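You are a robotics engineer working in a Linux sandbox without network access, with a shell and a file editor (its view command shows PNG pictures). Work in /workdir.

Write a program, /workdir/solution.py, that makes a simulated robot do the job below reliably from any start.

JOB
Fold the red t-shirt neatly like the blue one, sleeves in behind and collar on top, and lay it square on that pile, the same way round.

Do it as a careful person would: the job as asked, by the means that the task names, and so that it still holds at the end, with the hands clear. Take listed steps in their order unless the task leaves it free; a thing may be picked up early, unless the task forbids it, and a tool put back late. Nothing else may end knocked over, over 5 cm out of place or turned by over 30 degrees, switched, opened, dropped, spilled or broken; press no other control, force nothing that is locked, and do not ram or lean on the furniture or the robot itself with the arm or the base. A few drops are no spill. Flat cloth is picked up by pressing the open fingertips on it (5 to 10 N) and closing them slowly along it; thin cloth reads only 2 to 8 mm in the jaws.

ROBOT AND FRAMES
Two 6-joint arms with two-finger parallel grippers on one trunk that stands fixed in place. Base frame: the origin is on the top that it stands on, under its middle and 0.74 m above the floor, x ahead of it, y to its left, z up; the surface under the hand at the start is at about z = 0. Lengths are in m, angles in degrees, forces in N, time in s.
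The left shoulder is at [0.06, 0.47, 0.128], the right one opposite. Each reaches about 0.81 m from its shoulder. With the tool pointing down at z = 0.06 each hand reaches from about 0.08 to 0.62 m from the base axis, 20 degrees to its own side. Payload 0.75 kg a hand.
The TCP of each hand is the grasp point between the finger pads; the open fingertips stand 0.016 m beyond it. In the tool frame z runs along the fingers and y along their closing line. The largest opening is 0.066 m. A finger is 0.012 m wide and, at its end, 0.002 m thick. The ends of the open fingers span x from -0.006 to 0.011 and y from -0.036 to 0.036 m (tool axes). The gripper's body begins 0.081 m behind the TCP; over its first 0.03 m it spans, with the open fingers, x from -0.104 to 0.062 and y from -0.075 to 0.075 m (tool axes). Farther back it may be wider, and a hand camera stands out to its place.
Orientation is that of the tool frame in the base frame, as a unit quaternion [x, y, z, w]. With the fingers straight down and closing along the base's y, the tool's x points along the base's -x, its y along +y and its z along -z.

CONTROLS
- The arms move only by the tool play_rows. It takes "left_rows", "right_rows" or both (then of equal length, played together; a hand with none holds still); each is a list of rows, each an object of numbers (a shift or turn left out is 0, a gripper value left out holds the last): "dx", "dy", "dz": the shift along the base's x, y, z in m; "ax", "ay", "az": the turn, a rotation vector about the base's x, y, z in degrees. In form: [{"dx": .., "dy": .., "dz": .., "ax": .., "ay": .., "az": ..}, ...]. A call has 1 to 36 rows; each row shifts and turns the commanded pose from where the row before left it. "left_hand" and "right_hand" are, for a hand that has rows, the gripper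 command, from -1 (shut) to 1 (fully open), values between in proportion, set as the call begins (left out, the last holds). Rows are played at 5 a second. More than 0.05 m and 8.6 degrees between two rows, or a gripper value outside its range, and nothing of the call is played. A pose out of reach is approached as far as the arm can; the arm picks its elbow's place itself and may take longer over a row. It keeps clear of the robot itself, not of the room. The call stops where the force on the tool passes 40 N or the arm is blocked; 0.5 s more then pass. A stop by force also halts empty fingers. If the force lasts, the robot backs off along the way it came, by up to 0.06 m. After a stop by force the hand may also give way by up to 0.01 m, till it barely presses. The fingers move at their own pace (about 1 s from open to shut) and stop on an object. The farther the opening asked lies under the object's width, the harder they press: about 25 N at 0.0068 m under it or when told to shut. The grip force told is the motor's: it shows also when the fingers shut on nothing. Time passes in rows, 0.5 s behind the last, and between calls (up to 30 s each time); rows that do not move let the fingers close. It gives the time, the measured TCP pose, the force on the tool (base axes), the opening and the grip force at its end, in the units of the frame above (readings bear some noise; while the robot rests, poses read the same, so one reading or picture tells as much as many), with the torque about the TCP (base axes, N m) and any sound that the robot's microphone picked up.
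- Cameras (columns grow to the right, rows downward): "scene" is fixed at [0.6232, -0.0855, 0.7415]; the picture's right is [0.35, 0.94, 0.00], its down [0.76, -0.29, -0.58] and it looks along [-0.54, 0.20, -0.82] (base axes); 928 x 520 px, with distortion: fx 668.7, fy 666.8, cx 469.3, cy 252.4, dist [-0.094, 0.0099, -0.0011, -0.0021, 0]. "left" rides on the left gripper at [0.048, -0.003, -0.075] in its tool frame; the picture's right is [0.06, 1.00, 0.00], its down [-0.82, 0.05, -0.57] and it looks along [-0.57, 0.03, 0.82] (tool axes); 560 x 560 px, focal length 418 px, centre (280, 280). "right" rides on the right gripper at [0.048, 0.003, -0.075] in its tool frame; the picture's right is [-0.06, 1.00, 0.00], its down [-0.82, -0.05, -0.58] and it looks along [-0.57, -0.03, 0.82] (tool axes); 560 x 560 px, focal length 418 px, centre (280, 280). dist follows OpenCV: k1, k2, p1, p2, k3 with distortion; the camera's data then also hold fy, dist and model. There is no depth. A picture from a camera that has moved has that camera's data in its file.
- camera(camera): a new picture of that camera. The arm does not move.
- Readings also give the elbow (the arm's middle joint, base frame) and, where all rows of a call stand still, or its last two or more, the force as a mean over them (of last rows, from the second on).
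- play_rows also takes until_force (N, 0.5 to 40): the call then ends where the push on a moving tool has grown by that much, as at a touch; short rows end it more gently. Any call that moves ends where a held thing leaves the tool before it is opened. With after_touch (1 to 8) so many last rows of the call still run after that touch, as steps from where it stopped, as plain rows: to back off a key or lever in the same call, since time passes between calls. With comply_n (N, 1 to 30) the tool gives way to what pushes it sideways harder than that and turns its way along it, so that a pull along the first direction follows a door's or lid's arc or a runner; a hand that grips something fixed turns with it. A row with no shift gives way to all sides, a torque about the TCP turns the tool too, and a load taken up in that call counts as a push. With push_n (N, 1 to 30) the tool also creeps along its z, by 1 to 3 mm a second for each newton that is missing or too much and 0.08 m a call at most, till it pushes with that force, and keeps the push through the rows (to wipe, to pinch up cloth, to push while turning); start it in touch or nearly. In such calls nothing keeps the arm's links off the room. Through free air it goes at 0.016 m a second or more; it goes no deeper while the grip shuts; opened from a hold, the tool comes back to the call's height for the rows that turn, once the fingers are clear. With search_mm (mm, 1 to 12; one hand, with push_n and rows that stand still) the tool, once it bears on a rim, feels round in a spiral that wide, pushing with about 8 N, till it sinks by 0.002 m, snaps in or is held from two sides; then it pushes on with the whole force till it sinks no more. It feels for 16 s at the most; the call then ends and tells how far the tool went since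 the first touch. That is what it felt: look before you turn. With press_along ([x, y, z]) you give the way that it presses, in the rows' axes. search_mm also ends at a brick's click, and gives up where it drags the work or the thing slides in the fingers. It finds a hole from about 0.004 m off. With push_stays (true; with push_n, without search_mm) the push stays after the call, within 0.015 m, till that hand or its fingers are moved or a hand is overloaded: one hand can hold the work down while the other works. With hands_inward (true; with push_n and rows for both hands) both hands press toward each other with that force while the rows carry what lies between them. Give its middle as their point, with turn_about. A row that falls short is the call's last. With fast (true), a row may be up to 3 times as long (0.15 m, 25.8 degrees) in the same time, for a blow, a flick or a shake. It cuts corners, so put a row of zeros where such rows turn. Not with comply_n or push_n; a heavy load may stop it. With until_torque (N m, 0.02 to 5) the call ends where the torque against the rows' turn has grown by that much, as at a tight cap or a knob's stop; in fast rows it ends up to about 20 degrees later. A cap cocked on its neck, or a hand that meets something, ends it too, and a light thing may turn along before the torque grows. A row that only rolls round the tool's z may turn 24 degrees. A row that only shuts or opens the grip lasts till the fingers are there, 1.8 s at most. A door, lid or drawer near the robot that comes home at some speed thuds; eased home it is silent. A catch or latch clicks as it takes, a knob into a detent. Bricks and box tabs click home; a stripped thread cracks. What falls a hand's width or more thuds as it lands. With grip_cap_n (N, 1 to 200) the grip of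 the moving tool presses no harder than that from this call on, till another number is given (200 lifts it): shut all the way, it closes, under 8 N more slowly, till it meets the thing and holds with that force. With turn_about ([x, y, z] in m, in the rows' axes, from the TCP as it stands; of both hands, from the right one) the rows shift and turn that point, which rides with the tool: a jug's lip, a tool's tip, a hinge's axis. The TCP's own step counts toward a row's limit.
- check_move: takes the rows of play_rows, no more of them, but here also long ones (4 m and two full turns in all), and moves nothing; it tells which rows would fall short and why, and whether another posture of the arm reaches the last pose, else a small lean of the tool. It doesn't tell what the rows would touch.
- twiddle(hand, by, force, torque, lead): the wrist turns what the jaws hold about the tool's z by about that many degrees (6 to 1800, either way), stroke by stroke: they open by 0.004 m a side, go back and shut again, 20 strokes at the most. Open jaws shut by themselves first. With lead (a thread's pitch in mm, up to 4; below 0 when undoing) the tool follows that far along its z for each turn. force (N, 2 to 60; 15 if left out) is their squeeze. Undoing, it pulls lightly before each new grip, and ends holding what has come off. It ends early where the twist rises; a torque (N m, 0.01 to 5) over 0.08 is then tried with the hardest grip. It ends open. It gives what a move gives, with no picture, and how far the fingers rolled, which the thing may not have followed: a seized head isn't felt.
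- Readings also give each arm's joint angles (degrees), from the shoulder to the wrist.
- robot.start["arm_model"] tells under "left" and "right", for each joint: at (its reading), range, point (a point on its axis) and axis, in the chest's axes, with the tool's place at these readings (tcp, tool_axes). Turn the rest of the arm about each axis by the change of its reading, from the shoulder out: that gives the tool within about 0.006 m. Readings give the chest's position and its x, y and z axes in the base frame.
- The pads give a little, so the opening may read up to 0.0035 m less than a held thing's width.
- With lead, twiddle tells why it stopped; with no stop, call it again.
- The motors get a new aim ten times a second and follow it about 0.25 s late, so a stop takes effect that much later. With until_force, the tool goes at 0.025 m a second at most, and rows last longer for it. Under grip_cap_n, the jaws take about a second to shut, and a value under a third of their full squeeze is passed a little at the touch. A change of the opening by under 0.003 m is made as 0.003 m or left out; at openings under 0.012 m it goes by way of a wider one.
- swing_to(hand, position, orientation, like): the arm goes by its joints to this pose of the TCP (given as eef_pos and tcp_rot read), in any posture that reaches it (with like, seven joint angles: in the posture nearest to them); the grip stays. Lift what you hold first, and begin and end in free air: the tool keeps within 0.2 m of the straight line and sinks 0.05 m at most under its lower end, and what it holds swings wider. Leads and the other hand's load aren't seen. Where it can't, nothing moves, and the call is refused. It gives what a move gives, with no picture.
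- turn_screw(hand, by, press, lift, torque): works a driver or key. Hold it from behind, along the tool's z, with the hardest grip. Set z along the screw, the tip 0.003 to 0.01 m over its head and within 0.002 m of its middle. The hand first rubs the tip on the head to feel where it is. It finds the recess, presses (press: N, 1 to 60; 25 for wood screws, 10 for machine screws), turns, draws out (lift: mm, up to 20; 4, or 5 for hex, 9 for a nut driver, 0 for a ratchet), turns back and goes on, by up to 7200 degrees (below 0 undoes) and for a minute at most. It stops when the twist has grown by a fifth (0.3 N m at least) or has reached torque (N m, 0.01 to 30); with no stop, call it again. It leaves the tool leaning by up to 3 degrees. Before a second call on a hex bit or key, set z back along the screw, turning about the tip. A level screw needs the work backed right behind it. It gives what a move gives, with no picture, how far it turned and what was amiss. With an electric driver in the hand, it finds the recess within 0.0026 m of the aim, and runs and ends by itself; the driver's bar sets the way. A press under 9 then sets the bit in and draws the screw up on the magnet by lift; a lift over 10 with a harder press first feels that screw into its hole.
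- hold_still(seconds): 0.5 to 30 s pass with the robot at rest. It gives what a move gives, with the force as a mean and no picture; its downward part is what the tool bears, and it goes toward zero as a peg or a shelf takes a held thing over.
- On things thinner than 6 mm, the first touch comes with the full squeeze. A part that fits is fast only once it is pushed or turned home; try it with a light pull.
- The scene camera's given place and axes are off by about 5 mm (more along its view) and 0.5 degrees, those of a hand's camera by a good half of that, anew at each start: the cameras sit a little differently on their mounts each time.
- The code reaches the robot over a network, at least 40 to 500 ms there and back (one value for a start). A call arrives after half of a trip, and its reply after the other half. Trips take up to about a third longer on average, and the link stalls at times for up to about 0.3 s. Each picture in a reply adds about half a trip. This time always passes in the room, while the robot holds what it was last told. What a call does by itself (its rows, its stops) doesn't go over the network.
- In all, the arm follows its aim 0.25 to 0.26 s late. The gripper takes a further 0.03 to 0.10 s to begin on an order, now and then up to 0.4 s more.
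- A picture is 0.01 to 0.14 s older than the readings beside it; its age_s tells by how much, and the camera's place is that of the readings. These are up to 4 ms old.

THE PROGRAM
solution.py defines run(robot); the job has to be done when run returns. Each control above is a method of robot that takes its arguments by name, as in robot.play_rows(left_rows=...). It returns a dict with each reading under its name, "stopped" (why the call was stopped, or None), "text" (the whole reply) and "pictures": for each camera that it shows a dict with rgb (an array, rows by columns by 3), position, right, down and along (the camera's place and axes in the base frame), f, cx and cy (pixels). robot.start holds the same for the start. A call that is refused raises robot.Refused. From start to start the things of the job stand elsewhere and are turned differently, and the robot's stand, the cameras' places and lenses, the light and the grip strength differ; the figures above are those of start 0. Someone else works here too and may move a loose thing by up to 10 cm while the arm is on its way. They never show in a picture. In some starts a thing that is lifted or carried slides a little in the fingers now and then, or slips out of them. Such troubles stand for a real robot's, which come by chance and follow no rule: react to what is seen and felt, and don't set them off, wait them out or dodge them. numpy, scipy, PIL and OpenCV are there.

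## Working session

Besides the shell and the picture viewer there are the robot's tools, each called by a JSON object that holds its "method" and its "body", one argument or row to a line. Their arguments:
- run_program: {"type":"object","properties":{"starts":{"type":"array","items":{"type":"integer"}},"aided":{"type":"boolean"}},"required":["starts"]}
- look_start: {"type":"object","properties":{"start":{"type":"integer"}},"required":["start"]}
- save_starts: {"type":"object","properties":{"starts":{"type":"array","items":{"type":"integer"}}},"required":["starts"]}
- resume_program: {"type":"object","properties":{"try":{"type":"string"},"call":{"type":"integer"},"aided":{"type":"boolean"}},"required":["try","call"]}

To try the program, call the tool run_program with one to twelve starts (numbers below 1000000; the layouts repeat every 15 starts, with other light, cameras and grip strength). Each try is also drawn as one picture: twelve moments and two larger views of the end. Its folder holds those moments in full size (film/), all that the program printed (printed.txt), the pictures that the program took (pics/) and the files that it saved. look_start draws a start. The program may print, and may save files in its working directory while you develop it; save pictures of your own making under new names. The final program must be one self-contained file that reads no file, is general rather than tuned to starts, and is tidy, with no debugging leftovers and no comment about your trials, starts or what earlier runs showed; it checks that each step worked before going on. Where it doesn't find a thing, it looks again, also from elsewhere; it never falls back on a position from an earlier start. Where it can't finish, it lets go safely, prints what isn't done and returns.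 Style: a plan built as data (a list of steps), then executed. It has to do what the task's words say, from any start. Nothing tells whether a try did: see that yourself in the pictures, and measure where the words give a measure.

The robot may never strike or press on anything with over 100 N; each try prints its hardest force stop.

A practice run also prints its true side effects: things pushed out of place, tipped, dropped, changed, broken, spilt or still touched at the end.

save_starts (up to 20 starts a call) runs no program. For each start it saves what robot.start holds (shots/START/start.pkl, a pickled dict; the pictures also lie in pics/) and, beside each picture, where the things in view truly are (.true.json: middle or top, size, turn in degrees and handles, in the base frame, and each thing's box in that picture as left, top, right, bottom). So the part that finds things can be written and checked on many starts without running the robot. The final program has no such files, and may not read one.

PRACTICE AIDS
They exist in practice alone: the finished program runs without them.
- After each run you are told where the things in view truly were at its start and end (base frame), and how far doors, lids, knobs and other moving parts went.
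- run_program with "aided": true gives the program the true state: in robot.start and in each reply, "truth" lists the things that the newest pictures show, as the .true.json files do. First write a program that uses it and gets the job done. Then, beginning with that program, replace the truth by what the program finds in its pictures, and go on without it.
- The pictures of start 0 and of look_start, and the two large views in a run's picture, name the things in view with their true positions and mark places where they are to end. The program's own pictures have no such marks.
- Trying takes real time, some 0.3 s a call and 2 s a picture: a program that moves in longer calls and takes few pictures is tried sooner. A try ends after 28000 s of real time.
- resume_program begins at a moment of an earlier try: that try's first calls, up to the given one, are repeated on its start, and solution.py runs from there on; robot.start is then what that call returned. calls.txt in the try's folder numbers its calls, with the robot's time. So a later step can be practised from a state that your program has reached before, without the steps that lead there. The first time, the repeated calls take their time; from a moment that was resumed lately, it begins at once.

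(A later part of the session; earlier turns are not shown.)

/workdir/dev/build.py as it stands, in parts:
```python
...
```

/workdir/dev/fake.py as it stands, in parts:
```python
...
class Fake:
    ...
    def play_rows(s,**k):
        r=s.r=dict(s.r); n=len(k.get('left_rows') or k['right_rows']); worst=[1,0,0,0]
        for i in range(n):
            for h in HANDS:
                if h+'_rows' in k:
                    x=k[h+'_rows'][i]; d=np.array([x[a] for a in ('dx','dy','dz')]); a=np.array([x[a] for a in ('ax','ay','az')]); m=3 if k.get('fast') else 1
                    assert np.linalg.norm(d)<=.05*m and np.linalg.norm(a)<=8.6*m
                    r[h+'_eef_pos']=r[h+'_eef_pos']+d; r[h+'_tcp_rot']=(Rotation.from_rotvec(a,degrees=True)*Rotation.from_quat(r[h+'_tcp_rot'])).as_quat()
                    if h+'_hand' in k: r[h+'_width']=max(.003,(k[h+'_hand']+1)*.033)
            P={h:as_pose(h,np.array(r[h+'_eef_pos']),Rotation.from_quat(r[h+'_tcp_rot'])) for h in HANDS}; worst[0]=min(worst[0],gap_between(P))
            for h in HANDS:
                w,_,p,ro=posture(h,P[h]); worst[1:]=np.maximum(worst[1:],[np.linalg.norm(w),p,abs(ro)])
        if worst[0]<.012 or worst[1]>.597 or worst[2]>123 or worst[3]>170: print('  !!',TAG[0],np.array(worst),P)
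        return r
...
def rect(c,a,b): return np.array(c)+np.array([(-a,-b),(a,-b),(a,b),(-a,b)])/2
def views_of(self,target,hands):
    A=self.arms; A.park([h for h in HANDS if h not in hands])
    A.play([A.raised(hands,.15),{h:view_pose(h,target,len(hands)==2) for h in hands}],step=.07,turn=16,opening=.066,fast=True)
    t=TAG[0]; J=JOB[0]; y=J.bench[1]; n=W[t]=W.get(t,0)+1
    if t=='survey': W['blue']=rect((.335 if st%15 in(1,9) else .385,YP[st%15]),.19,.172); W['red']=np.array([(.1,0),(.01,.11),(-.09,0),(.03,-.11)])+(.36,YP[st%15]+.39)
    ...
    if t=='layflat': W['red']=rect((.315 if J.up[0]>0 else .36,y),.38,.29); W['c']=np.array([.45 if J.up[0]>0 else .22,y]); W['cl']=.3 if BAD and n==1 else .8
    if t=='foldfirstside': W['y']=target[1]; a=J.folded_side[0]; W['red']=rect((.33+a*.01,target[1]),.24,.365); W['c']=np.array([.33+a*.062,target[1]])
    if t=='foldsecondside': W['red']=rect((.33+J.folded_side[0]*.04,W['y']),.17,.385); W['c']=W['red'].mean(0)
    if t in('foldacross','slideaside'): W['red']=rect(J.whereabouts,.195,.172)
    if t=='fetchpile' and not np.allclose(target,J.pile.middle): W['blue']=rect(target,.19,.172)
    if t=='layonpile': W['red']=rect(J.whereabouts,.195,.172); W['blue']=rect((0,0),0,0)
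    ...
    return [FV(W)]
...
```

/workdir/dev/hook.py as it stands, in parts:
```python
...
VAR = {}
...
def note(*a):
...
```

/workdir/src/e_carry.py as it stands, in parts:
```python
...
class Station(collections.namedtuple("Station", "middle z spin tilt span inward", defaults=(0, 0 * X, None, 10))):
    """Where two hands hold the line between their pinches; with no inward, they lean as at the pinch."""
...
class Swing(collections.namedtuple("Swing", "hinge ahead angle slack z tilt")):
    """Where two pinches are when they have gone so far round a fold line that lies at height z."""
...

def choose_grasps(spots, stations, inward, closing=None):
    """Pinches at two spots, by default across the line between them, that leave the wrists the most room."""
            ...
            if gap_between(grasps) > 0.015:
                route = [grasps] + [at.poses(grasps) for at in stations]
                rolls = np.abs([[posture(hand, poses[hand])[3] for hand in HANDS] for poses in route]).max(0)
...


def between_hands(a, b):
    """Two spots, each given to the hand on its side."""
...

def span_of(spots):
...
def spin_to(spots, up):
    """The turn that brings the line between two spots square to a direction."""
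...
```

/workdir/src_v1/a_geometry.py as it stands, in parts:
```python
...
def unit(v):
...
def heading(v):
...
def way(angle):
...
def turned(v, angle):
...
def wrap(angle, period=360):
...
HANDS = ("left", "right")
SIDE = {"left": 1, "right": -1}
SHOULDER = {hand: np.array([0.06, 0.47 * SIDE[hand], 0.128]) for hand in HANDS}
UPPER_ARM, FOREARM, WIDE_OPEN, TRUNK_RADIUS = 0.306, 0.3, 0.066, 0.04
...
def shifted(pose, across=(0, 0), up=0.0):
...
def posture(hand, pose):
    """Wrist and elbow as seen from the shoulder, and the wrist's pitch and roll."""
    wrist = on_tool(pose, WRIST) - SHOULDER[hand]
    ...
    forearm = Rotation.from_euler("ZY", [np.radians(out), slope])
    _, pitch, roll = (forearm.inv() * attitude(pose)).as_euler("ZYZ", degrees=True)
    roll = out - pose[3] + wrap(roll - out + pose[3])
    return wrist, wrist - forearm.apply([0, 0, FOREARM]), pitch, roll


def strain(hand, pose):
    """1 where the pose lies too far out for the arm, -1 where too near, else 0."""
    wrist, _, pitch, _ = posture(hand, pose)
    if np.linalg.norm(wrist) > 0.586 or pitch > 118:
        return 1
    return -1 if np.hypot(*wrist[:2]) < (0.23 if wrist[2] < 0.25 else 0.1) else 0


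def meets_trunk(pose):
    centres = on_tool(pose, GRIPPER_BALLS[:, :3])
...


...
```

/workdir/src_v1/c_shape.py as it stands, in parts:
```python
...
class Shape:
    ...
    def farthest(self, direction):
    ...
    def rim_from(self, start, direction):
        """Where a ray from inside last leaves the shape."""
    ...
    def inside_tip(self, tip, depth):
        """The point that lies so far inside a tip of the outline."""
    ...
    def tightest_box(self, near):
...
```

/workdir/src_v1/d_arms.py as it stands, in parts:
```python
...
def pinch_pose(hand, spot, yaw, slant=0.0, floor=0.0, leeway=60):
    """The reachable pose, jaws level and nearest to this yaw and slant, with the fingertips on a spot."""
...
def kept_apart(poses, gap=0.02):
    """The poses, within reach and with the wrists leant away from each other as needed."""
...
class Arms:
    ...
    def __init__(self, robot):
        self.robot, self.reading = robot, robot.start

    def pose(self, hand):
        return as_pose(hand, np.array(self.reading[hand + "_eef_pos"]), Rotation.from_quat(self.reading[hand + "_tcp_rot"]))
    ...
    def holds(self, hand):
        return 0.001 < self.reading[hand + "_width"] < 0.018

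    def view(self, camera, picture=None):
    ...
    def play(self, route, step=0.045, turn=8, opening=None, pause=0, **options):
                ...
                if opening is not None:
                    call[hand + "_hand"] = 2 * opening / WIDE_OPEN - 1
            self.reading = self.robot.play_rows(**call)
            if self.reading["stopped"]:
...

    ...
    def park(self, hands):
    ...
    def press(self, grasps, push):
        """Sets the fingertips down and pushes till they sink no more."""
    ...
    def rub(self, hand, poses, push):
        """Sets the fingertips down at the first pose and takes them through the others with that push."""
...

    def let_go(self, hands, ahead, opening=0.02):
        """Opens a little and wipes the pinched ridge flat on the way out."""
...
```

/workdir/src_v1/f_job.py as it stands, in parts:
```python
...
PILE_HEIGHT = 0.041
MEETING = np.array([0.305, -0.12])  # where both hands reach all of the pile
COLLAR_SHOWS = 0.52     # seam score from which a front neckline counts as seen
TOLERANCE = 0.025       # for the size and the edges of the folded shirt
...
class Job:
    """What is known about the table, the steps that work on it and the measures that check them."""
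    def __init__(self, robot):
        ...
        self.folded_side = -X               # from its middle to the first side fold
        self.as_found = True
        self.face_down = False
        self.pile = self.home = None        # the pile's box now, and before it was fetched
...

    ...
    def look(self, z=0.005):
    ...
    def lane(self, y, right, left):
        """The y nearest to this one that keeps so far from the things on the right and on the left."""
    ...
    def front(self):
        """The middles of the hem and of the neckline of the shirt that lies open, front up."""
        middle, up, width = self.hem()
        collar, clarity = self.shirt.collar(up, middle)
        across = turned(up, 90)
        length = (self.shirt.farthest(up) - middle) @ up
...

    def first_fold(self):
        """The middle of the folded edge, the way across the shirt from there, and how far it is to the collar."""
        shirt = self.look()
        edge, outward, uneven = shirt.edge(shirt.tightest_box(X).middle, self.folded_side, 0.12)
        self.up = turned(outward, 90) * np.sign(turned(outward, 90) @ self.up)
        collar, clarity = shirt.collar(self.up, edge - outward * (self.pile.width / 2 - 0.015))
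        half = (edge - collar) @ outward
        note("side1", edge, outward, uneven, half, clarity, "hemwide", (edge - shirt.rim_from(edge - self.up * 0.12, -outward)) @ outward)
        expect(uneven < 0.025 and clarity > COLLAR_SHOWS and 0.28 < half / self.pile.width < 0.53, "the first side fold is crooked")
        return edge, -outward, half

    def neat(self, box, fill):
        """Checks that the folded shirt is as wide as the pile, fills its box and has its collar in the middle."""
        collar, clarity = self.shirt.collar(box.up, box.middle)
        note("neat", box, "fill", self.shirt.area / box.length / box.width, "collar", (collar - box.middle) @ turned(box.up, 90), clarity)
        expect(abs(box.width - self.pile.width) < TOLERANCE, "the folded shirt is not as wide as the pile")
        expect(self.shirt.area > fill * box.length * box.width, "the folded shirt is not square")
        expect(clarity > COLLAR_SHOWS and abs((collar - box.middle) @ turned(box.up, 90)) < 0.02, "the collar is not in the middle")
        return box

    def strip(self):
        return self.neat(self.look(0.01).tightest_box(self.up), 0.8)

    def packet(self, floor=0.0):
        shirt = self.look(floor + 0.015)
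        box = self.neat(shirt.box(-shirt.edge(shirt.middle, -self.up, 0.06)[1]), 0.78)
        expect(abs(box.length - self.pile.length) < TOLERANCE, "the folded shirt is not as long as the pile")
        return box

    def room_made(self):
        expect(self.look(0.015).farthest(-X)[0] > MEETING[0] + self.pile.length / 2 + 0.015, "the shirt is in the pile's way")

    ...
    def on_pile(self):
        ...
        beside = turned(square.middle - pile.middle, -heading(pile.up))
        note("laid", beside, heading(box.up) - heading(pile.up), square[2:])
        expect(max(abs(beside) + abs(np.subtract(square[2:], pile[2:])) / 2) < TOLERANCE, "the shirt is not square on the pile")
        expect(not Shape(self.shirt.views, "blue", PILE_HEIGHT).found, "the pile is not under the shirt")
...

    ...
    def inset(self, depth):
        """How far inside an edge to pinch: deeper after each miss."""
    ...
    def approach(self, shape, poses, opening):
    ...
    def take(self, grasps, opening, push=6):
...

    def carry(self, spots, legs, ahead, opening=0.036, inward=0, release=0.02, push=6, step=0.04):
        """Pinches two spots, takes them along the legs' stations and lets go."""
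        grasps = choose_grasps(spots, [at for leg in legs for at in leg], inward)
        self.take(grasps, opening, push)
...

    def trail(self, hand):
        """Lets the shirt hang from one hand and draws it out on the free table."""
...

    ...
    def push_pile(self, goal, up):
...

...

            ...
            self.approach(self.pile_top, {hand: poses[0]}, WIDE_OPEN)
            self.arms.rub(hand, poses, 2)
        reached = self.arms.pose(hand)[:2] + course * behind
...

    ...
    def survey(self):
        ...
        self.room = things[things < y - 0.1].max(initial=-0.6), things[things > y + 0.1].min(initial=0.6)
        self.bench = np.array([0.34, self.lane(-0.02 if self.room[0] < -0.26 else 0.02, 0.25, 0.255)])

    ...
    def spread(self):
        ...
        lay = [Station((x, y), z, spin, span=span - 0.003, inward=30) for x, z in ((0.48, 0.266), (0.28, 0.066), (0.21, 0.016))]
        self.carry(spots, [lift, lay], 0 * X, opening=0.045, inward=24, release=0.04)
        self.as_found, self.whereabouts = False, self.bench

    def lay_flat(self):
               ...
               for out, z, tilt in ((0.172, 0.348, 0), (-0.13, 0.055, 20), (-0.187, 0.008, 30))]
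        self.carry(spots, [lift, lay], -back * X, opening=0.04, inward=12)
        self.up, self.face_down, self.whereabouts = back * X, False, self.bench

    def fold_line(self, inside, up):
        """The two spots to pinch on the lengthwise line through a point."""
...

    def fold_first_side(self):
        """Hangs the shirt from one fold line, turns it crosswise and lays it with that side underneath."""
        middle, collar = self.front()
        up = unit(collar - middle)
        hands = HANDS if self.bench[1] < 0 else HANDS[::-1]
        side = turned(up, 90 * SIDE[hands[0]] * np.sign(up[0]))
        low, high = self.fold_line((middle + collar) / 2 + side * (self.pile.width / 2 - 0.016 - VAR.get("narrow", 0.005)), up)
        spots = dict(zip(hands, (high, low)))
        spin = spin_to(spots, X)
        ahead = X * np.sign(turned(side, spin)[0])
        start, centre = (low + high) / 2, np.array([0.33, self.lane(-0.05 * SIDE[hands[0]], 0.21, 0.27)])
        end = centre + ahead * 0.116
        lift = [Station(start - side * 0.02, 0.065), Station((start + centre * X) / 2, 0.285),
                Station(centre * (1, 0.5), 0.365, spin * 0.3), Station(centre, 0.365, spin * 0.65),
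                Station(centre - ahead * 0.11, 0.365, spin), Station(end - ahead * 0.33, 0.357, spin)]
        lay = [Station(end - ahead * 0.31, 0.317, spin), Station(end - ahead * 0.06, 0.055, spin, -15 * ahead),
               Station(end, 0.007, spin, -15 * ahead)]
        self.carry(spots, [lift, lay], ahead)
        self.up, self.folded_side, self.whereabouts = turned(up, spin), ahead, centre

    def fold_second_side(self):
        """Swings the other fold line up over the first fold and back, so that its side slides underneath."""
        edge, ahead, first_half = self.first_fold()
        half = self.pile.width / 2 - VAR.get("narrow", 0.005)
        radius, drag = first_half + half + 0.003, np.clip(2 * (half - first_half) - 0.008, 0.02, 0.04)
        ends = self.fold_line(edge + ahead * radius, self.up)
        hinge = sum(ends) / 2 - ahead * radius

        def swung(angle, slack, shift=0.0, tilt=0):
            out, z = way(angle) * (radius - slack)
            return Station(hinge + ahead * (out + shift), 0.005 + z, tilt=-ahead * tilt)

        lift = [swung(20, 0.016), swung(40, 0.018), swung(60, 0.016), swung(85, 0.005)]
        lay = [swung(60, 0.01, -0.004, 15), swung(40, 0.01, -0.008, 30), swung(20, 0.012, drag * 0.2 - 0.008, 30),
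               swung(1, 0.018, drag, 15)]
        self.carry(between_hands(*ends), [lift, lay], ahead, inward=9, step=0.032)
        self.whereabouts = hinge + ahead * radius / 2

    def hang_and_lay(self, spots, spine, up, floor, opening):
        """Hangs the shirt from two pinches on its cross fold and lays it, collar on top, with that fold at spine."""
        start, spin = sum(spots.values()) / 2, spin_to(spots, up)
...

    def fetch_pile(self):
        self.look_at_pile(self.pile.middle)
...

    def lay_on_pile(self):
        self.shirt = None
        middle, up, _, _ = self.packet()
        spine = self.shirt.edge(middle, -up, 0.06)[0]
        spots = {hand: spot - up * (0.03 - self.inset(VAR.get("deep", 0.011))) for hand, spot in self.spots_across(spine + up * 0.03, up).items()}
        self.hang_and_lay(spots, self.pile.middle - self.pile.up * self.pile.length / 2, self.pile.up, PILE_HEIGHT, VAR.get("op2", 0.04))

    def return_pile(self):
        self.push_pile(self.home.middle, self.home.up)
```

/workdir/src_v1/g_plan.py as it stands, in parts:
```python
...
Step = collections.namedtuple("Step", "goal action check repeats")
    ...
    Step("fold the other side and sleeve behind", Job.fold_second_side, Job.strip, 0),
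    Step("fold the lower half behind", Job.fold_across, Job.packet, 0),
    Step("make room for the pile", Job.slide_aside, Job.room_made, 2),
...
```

```bash
cd /workdir; python3 - <<'E'
import re
def sub(f,a,b):
    s=open(f).read(); assert s.count(a)==1,(f,a,s.count(a)); open(f,'w').write(s.replace(a,b))
def between(f,a,b,new):
    s=open(f).read(); i=s.index(a); j=s.index(b,i) if b else len(s); open(f,'w').write(s[:i]+new+s[j:])
g='src/a_geometry.py'
sub(g,'''    _, pitch, roll = (forearm.inv()''','''    twist, pitch, roll = (forearm.inv()''')
sub(g,'''forearm.apply([0, 0, FOREARM]), pitch, roll''','''forearm.apply([0, 0, FOREARM]), pitch * way(twist), roll''')
sub(g,'''and the wrist's pitch and roll."""''','''the wrist's bend (down, sideways) and its roll."""''')
between(g,'def strain','def meets_trunk','''def strain(hand, pose):
    """1 where the pose lies too far out for the arm, -1 where too near or the wrist too straight, else 0."""
    wrist, _, bend, _ = posture(hand, pose)
    if np.linalg.norm(wrist) > 0.586 or np.linalg.norm(bend) > 118:
        return 1
    return -1 if np.hypot(*wrist[:2]) < (0.23 if wrist[2] < 0.25 else 0.1) or bend[0] < 15 else 0


''')
a='src/d_arms.py'
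between(a,'    def rub','    def let_go','''    def rub(self, route, push):
        """Sets the fingertips down at the route's start and takes them along it with that push."""
        self.press(route[0], push)
        for poses in route[1:]:
            poses = {hand: shifted(pose, up=self.pose(hand)[2] - pose[2]) for hand, pose in poses.items()}
            self.play([poses], step=0.012, push_n=push, press_along=[0, 0, -1])
            expect(all(np.linalg.norm((self.pose(hand) - poses[hand])[:2]) < 0.03 for hand in poses), "the fingers are stuck")

''')
sub(a,'''        self.robot, self.reading = robot, robot.start
''','''        self.robot, self.reading = robot, robot.start
        self.shut = dict.fromkeys(HANDS, False)
''')
sub(a,'''return 0.001 < self.reading[hand + "_width"] < 0.018''','''return self.shut[hand] and self.reading[hand + "_width"] > 0.001''')
sub(a,'''                    call[hand + "_hand"] = 2 * opening / WIDE_OPEN - 1
''','''                    call[hand + "_hand"], self.shut[hand] = 2 * opening / WIDE_OPEN - 1, opening == 0
''')
j='src/f_job.py'
between(j,'    def first_fold','    def room_made','''    def first_fold(self):
        """The middle of the folded edge, the way across the shirt from there, and the width that is left."""
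        shirt = self.look()
        edge, outward, uneven = shirt.edge(shirt.tightest_box(X).middle, self.folded_side, 0.12)
        self.up = turned(outward, 90) * np.sign(turned(outward, 90) @ self.up)
        seam, beyond, _ = shirt.edge(edge - self.up * 0.1 - outward * 0.1, -outward, 0.06)
        left = (edge - seam) @ outward
        note("side1", edge, outward, uneven, "left", left, "half", left - self.width / 2, "taper", beyond @ self.up)
        square = uneven < 0.025 and abs(beyond @ self.up) < 0.25
        expect(square and abs(left - (self.width + self.pile.width) / 2) < 0.022, "the first side fold is crooked")
        return edge, -outward, left

    def neat(self, box, fill):
        """Checks that the folded shirt is as wide as the pile and fills its box."""
        note("neat", box.middle, heading(box.up), box[2:], "fill", self.shirt.area / box.length / box.width)
        expect(abs(box.width - self.pile.width) < TOLERANCE, "the folded shirt is not as wide as the pile")
        expect(self.shirt.area > fill * box.length * box.width, "the folded shirt is not square")
        return box

    def strip(self):
        return self.neat(self.look(0.01).tightest_box(self.up), 0.8)

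    def packet(self, floor=0.0):
        shirt = self.look(floor + 0.015)
        box = self.neat(shirt.box(-shirt.edge(shirt.middle, -self.up, 0.06)[1]), 0.78)
        expect(abs(box.length - self.pile.length) < TOLERANCE, "the folded shirt is not as long as the pile")
        return box

''')
sub(j,'''        note("laid", beside, heading(box.up) - heading(pile.up), square[2:])
''','''        collar, clarity = self.shirt.collar(box.up, box.middle)
        note("laid", beside, heading(box.up) - heading(pile.up), square[2:], "collar", (collar - box.middle) @ turned(box.up, 90), clarity)
        expect(clarity > COLLAR_SHOWS and abs((collar - box.middle) @ turned(box.up, 90)) < 0.02, "the collar is not in the middle")
''')
sub(j,'''        self.as_found = True
''','''        self.width = None                   # of its body
        self.as_found = True
''')
sub(j,'''        middle, up, width = self.hem()
        collar''','''        middle, up, width = self.hem()
        self.width = width
        collar''')
between(j,'    def carry','    def trail','''    def carry(self, grasps, legs, ahead, opening=0.036, release=0.02, push=6, step=0.04):
        """Pinches with both hands, takes them along the legs' stations and lets go."""
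        self.take(grasps, opening, push)
        note(VAR.get("peek") and self.arms.view("scene") and "" or "")
        for leg in legs:
            self.arms.play([kept_apart(at.poses(grasps)) for at in leg], step=step, pause=2 if leg[-1].z > 0.2 else 0)
            expect(all(map(self.arms.holds, HANDS)), "the cloth slipped out")
            note(self.arms.view("scene") and "")
        self.arms.let_go(HANDS, ahead, release)

    def fold_over(self, spots, hinge, ahead, thickness, opening, inward):
        """Takes two spots of an edge round a fold line and lays them down on the other side."""
        legs = [[Swing(hinge, ahead, angle, thickness * angle / 180, 0.004 + thickness * angle / 180, tilt) for angle, tilt in leg]
                for leg in (((25, 0), (50, 0), (80, 0)), ((110, 10), (135, 20), (160, 25), (180, 25)))]
        self.carry(choose_grasps(spots, legs, inward, ahead), legs, ahead, opening, step=0.032)

    def slide(self, spots, middle, goal, spin):
        """Presses on the shirt and slides it till its middle lies at the goal, turned by spin."""
        route = [{} for _ in range(2 + int(abs(spin) / 25))]
        for hand, spot in spots.items():
            yaw = heading(goal + turned(spot - middle, spin) - SHOULDER[hand][:2]) - spin
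            for part, poses in zip(np.linspace(0, 1, len(route)), route):
                poses[hand] = pinch_pose(hand, middle + (goal - middle) * part + turned(spot - middle, spin * part), yaw + spin * part)
        shirt, self.shirt = self.shirt, None
        self.arms.park([hand for hand in HANDS if hand not in spots])
        self.approach(shirt, route[0], VAR.get("slideop", WIDE_OPEN))
        self.arms.rub(route, 4)
        self.up, self.whereabouts = turned(self.up, spin), goal

''')
sub(j,'self.arms.rub(hand, poses, 2)','self.arms.rub([{hand: pose} for pose in poses], 2)')
sub(j,'self.lane(-0.02 if self.room[0] < -0.26 else 0.02, 0.25, 0.255)','self.lane(-0.05 if self.room[0] < -0.26 else 0.05, 0.25, 0.255)')
sub(j,'self.carry(spots, [lift, lay], 0 * X, opening=0.045, inward=24, release=0.04)','self.carry(choose_grasps(spots, [lift, lay], 24), [lift, lay], 0 * X, opening=0.045, release=0.04)')
sub(j,'self.carry(spots, [lift, lay], -back * X, opening=0.04, inward=12)','self.carry(choose_grasps(spots, [lift, lay], 12), [lift, lay], -back * X, opening=0.04)')
between(j,'    def fold_line','    def fetch_pile','''    def fold_first_side(self):
        """Hangs the shirt from one fold line, turns it crosswise and lays it face down with that side on top."""
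        middle, collar = self.front()
        up = unit(collar - middle)
        hands = HANDS if self.bench[1] > 0 else HANDS[::-1]
        side = turned(up, -90 * SIDE[hands[0]] * np.sign(up[0]))
        inside = (middle + collar) / 2 + side * (self.pile.width / 2 + VAR.get("wide1", 0.0))
        high, low = (self.shirt.rim_from(inside, end) - end * self.inset(0.022) for end in (up, -up))
        spots = dict(zip(hands, (high, low)))
        spin = spin_to(spots, X)
        ahead = -X * np.sign(turned(side, spin)[0])
        start, centre = (low + high) / 2, np.array([0.35, self.lane(0.02 * SIDE[hands[0]], 0.22, 0.27)])
        end = centre + ahead * 0.125
        lift = [Station(start - side * 0.02, 0.065), Station((start + centre * X) / 2, 0.285),
                Station(centre * (1, 0.5), 0.38, spin * 0.3), Station(centre, 0.38, spin * 0.65),
                Station(centre - ahead * 0.11, 0.38, spin), Station(end - ahead * 0.33, 0.372, spin)]
        lay = [Station(end - ahead * 0.32, 0.32, spin), Station(end - ahead * 0.06, 0.055, spin, -15 * ahead),
               Station(end - ahead * 0.01, 0.009, spin, -VAR.get("tilt1", 30) * ahead)]
        self.carry(choose_grasps(spots, [lift, lay], 0), [lift, lay], ahead * VAR.get("wipe1", 0))
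        self.up, self.folded_side, self.whereabouts = turned(up, spin), ahead, centre

    def fold_second_side(self):
        """Folds the other side over by its hem corner and the end of its sleeve."""
        edge, out, left = self.first_fold()
        shirt, half = self.shirt, self.pile.width / 2
        hinge = edge + out * ((left - self.width / 2 + half) / 2 + half + VAR.get("wide2", 0.0))
        corners = (shirt.farthest(out - self.up), shirt.farthest(out + 0.4 * self.up))
        spots = between_hands(*(shirt.inside_tip(corner, self.inset(0.018)) for corner in corners))
        self.fold_over(spots, hinge, -out, VAR.get("thick2", 0.006), 0.036, 6)
        self.whereabouts = edge + out * half

    def turn_lengthwise(self):
        """Turns the strip on the table till its collar points to the robot."""
        middle, self.up, length, _ = self.strip()
        spots = between_hands(*(middle + end * (length / 2 - VAR.get("pressin", 0.05)) for end in (self.up, -self.up)))
        spin = wrap(180 - heading(self.up))
        self.slide(spots, middle, np.array([0.34, self.lane(0.0, 0.18, 0.23)]), spin - np.sign(spin) * VAR.get("short", 0))

    def spots_across(self, inside, up):
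        """The two spots to pinch on the crosswise line through a point."""
        left, right = (self.shirt.rim_from(inside, turned(up, angle)) for angle in (90, -90))
        half = turned(up, 90) * max(np.linalg.norm(left - right) / 2 - VAR.get("inset", 0.028), 0.053)
        return between_hands((left + right) / 2 + half, (left + right) / 2 - half)

    def fold_across(self):
        """Folds the hem over on to the shoulders."""
        middle, up, length, _ = self.strip()
        hem = self.shirt.edge(middle, -up, 0.06)[0]
        spots = {hand: self.shirt.rim_from(spot, -up) + up * self.inset(0.014) for hand, spot in self.spots_across(hem + up * 0.03, up).items()}
        hinge = (hem + middle + up * (length / 2 - VAR.get("hemshort", 0.008))) / 2 - up * 0.006
        self.fold_over(spots, hinge, up, 0.012, VAR.get("op3", 0.044), 0)
        self.up, self.whereabouts = up, hinge + up * self.pile.length / 2

    def slide_aside(self):
        """Slides the folded shirt beyond the place where the pile is to stand."""
        middle, self.up, length, _ = self.packet()
        goal = np.array([MEETING[0] + self.pile.length / 2 + 0.045 + length / 2, self.lane(-0.05, 0.16, 0.24)])
        self.slide({"left" if goal[1] > 0 else "right": middle + X * 0.035}, middle, goal, wrap(180 - heading(self.up)))

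''')
between(j,'    def lay_on_pile','    def return_pile','''    def lay_on_pile(self):
        """Hangs the shirt from shoulders and hem, sets its fold on the pile's near edge and lays it over, collar up."""
        self.shirt = None
        middle, up, length, _ = self.packet()
        pile, depth = self.pile, self.inset(VAR.get("deep", 0.022))
        inside = middle + up * (length / 2 - 0.05)
        spots = {hand: spot + up * (0.05 - depth) for hand, spot in self.spots_across(inside, up).items()}
        start, spin = sum(spots.values()) / 2, spin_to(spots, pile.up)
        fold, hang = pile.middle - pile.up * length / 2, length - depth - VAR.get("gather", 0.008)
        top = PILE_HEIGHT + length + 0.02

        def station(place, z, spin, tilt=0):
            return Station(place, z, spin, -tilt * pile.up, span_of(spots) - VAR.get("slack", 0.002), None)

        lift = [station(start + pile.up * 0.03, 0.12, 0), station(start, top, spin / 2), station(fold, top, spin)]
        lay = [station(fold + pile.up * hang * ahead, PILE_HEIGHT + 0.012 + hang * z, spin, tilt)
               for ahead, z, tilt in ((0.06, 0.97, 0), (0.55, 0.55, 5), (0.85, 0.2, 15), (1, 0, 15))]
        grasps = choose_grasps(spots, [lift, lay], 0)
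        grasps = {hand: grasp - np.r_[0, 0, 0, 0, up * VAR.get("scoop", 0)] for hand, grasp in grasps.items()}
        self.carry(grasps, [lift, lay], pile.up, opening=VAR.get("op4", 0.056), push=8, step=0.035, release=0.028)
        self.up, self.whereabouts = pile.up, pile.middle

''')
c='src/e_carry.py'
sub(c,'def choose_grasps(spots, stations,','def choose_grasps(spots, legs,')
sub(c,'for at in stations]','for leg in legs for at in leg]')
p='src/g_plan.py'
sub(p,'''    Step("fold the lower half''','''    Step("turn the shirt lengthwise", Job.turn_lengthwise, Job.strip, 0),
    Step("fold the lower half''')
f='dev/fake.py'
between(f,"    if t=='foldfirstside'","    if t in('foldacross','slideaside'):","""    if t=='foldfirstside': W['y']=target[1]; a=J.folded_side[0]; u=J.up[1]; W['red']=np.array([(0,-.19),(.23,-.19),(.23,.03),(.29,.04),(.31,.11),(.1,.19),(0,.17)])*(-a,u)+(.35+a*.125,target[1])
    if t=='foldsecondside': W['red']=rect((.35+J.folded_side[0]*.04,W['y']),.17,.385)
    if t=='turnlengthwise': W['red']=turned(rect((0,0),.385,.17),heading(J.up))+J.whereabouts
""")
sub(f,"W['red']=rect(J.whereabouts,.195,.172)\n","W['red']=turned(rect((0,0),.195,.172),heading(J.up))+J.whereabouts\n")
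sub(f,"[np.linalg.norm(w),p,abs(ro)]","[np.linalg.norm(w),np.linalg.norm(p)+200*(p[0]<16.5),abs(ro)]")
open('dev/ed.py','w').write('''def sub(f,a,b):
    f=F.get(f,f); s=open(f).read(); assert s.count(a)==1,(f,a,s.count(a)); open(f,'w').write(s.replace(a,b))
def between(f,a,b,new):
    f=F.get(f,f); s=open(f).read(); i=s.index(a); j=s.index(b,i) if b else len(s); open(f,'w').write(s[:i]+new+s[j:])
import glob
F={f.split('/')[-1][0]:f for f in glob.glob('/workdir/src/*.py')}
''')
E
cat > dev/exp.py <<'E'
TABLE_OF_VARS = {'all': dict(wall=2600, patience=0, lax=1, peek=1),
 15: dict(), 16: dict(scoop=12, wipe1=1), 17: dict(op4=.066, deep=.026, scoop=12, arch=.9), 18: dict(op4=.045, deep=.018, scoop=12, wipe1=.5),
 19: dict(op4=.066, deep=.04, short=30, tilt1=15), 21: dict(scoop=20, slideop=.02, arch=.6), 22: dict(op4=.066, deep=.026, wipe1=1, tilt1=15),
 23: dict(op4=.045, deep=.018, short=30), 25: dict(op4=.045, deep=.03, wipe1=.5, thick2=0.0), 26: dict(scoop=12, arch=.9, thick2=0.0),
 27: dict(op4=.066, deep=.026, scoop=20, wipe1=.5, pressin=.08), 29: dict(scoop=12, inset=.02, wipe1=-.5)}
_expect = expect
def expect(c, complaint, kind=Trouble):
    if not c and VAR.get('lax') and complaint.startswith(('the first side', 'the folded shirt', 'the collar is', 'the shirt is not square')): return note('LAX', complaint)
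    _expect(c, complaint, kind)
E
python3 dev/build.py exp.py && python3 dev/fake.py 15 18 19 21 23 26 2>&1 | cut -c1-230
```

```text
start 15
  !! spread [  0.304   0.576 223.799  90.158] {'left': array([  0.21 ,   0.163,   0.016, -90.   ,   0.   , -30.   ]), 'right': array([ 0.21 , -0.259,  0.016, 90.   , -8.112, 18.589])}
  !! spread [  0.304   0.262 223.799  78.245] {'left': array([  0.21 ,   0.163,   0.016, -90.   ,   0.   , -30.   ]), 'right': array([ 0.21 , -0.259,  0.016, 90.   , -8.112, 18.589])}
  !! foldacross [  0.018   0.455 221.29   53.816] {'left': array([  0.193,   0.057,   0.016, -90.   ,   8.447, -28.6  ]), 'right': array([ 0.193, -0.059,  0.016, 90.   ,  8.374, 28.623])}
  !! foldacross [  0.018   0.337 216.237  21.623] {'left': array([  0.193,   0.057,   0.016, -90.   ,   8.447, -28.6  ]), 'right': array([ 0.193, -0.059,  0.016, 90.   ,  8.374, 28.623])}
start 18
  !! foldacross [  0.021   0.481 226.615  55.632] {'left': array([  0.193,  -0.041,   0.016, -80.   ,  18.171, -32.149]), 'right': array([ 0.193, -0.157,  0.016, 90.   ,  8.575, 25.345])}
  !! foldacross [  0.021   0.41  219.196  33.162] {'left': array([  0.193,  -0.041,   0.016, -80.   ,  18.171, -32.149]), 'right': array([ 0.193, -0.157,  0.016, 90.   ,  8.575, 25.345])}
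start 19
  !! spread [  0.302   0.577 223.712  90.527] {'left': array([  0.21 ,   0.161,   0.016, -90.   ,   0.   , -30.   ]), 'right': array([ 0.21 , -0.261,  0.016, 90.   , -8.746, 17.814])}
  !! spread [  0.302   0.263 223.712  77.82 ] {'left': array([  0.21 ,   0.161,   0.016, -90.   ,   0.   , -30.   ]), 'right': array([ 0.21 , -0.261,  0.016, 90.   , -8.746, 17.814])}
  !! foldacross [  0.02    0.527 230.665 115.203] {'left': array([  0.183,  -0.023,   0.016, -60.   ,  27.562,   2.057]), 'right': array([  0.24 ,  -0.125,   0.016, -95.   ,   1.821,  31.094])}
  !! foldacross [  0.025   0.509 222.642 106.743] {'left': array([  0.183,  -0.023,   0.016, -60.   ,  27.562,   2.057]), 'right': array([  0.24 ,  -0.125,   0.016, -95.   ,   1.821,  31.094])}
  !! foldacross [  0.024   0.553 222.208 134.103] {'left': array([  0.139,  -0.048,   0.096, -60.   ,  21.562,   2.057]), 'right': array([  0.197,  -0.15 ,   0.096, -95.   ,   1.821,  31.094])}
start 21
  !! spread [  0.303   0.577 223.628  90.898] {'left': array([  0.21 ,   0.263,   0.016, -90.   ,  -8.802, -17.854]), 'right': array([ 0.21 , -0.159,  0.016, 90.   ,  0.   , 30.   ])}
  !! spread [  0.303   0.265 223.628  77.393] {'left': array([  0.21 ,   0.263,   0.016, -90.   ,  -8.802, -17.854]), 'right': array([ 0.21 , -0.159,  0.016, 90.   ,  0.   , 30.   ])}
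  !! foldacross [  0.024   0.518 230.015 110.249] {'left': array([  0.24 ,   0.125,   0.016,  95.   ,   1.821, -31.094]), 'right': array([ 0.183,  0.023,  0.016, 60.   , 27.562, -2.057])}
  !! foldacross [  0.025   0.509 222.642 106.743] {'left': array([  0.24 ,   0.125,   0.016,  95.   ,   1.821, -31.094]), 'right': array([ 0.183,  0.023,  0.016, 60.   , 27.562, -2.057])}
  !! foldacross [  0.024   0.553 222.208 134.103] {'left': array([  0.197,   0.15 ,   0.096,  95.   ,   1.821, -31.094]), 'right': array([ 0.139,  0.048,  0.096, 60.   , 21.562, -2.057])}
fetch_pile the pile is not within reach
return_pile the pile is not in its place
start 23
  !! spread [  0.298   0.581 222.933  94.835] {'left': array([  0.21 ,   0.138,   0.016, -90.   ,   0.   , -30.   ]), 'right': array([  0.21 ,  -0.284,   0.016,  90.   , -11.3  ,  15.989])}
  !! spread [  0.298   0.281 222.933  74.618] {'left': array([  0.21 ,   0.138,   0.016, -90.   ,   0.   , -30.   ]), 'right': array([  0.21 ,  -0.284,   0.016,  90.   , -11.3  ,  15.989])}
  !! foldacross [  0.023   0.566 231.686  90.516] {'left': array([  0.183,  -0.071,   0.016, -60.   ,  26.106,   4.68 ]), 'right': array([  0.24 ,  -0.173,   0.016, -85.   ,   0.266,  31.772])}
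  !! foldacross [  0.025   0.566 226.714  83.496] {'left': array([  0.183,  -0.071,   0.016, -60.   ,  26.106,   4.68 ]), 'right': array([  0.24 ,  -0.173,   0.016, -85.   ,   0.266,  31.772])}
start 26
fetch_pile the pile is not within reach
return_pile the pile is not in its place
```

```bash
cd /workdir; python3 - <<'E'
exec(open('dev/ed.py').read())
sub('a','''    return -1 if np.hypot(*wrist[:2]) < (0.23 if wrist[2] < 0.25 else 0.1) or bend[0] < 15 else 0''','''    straight = bend[0] + 0.3 * abs(bend[1]) < 16
    return -1 if straight or np.hypot(*wrist[:2]) < (0.23 if wrist[2] < 0.25 else 0.1) else 0''')
sub('dev/fake.py','(p[0]<16.5)','(np.linalg.norm(p)<14)')
E
python3 dev/build.py exp.py && python3 dev/fake.py 15 16 17 18 19 21 22 23 25 26 27 29 2>&1 | cut -c1-230
```

```text
start 15
start 16
start 17
start 18
start 19
start 21
fetch_pile the pile is not within reach
return_pile the pile is not in its place
start 22
start 23
start 25
start 26
fetch_pile the pile is not within reach
return_pile the pile is not in its place
start 27
start 29
```

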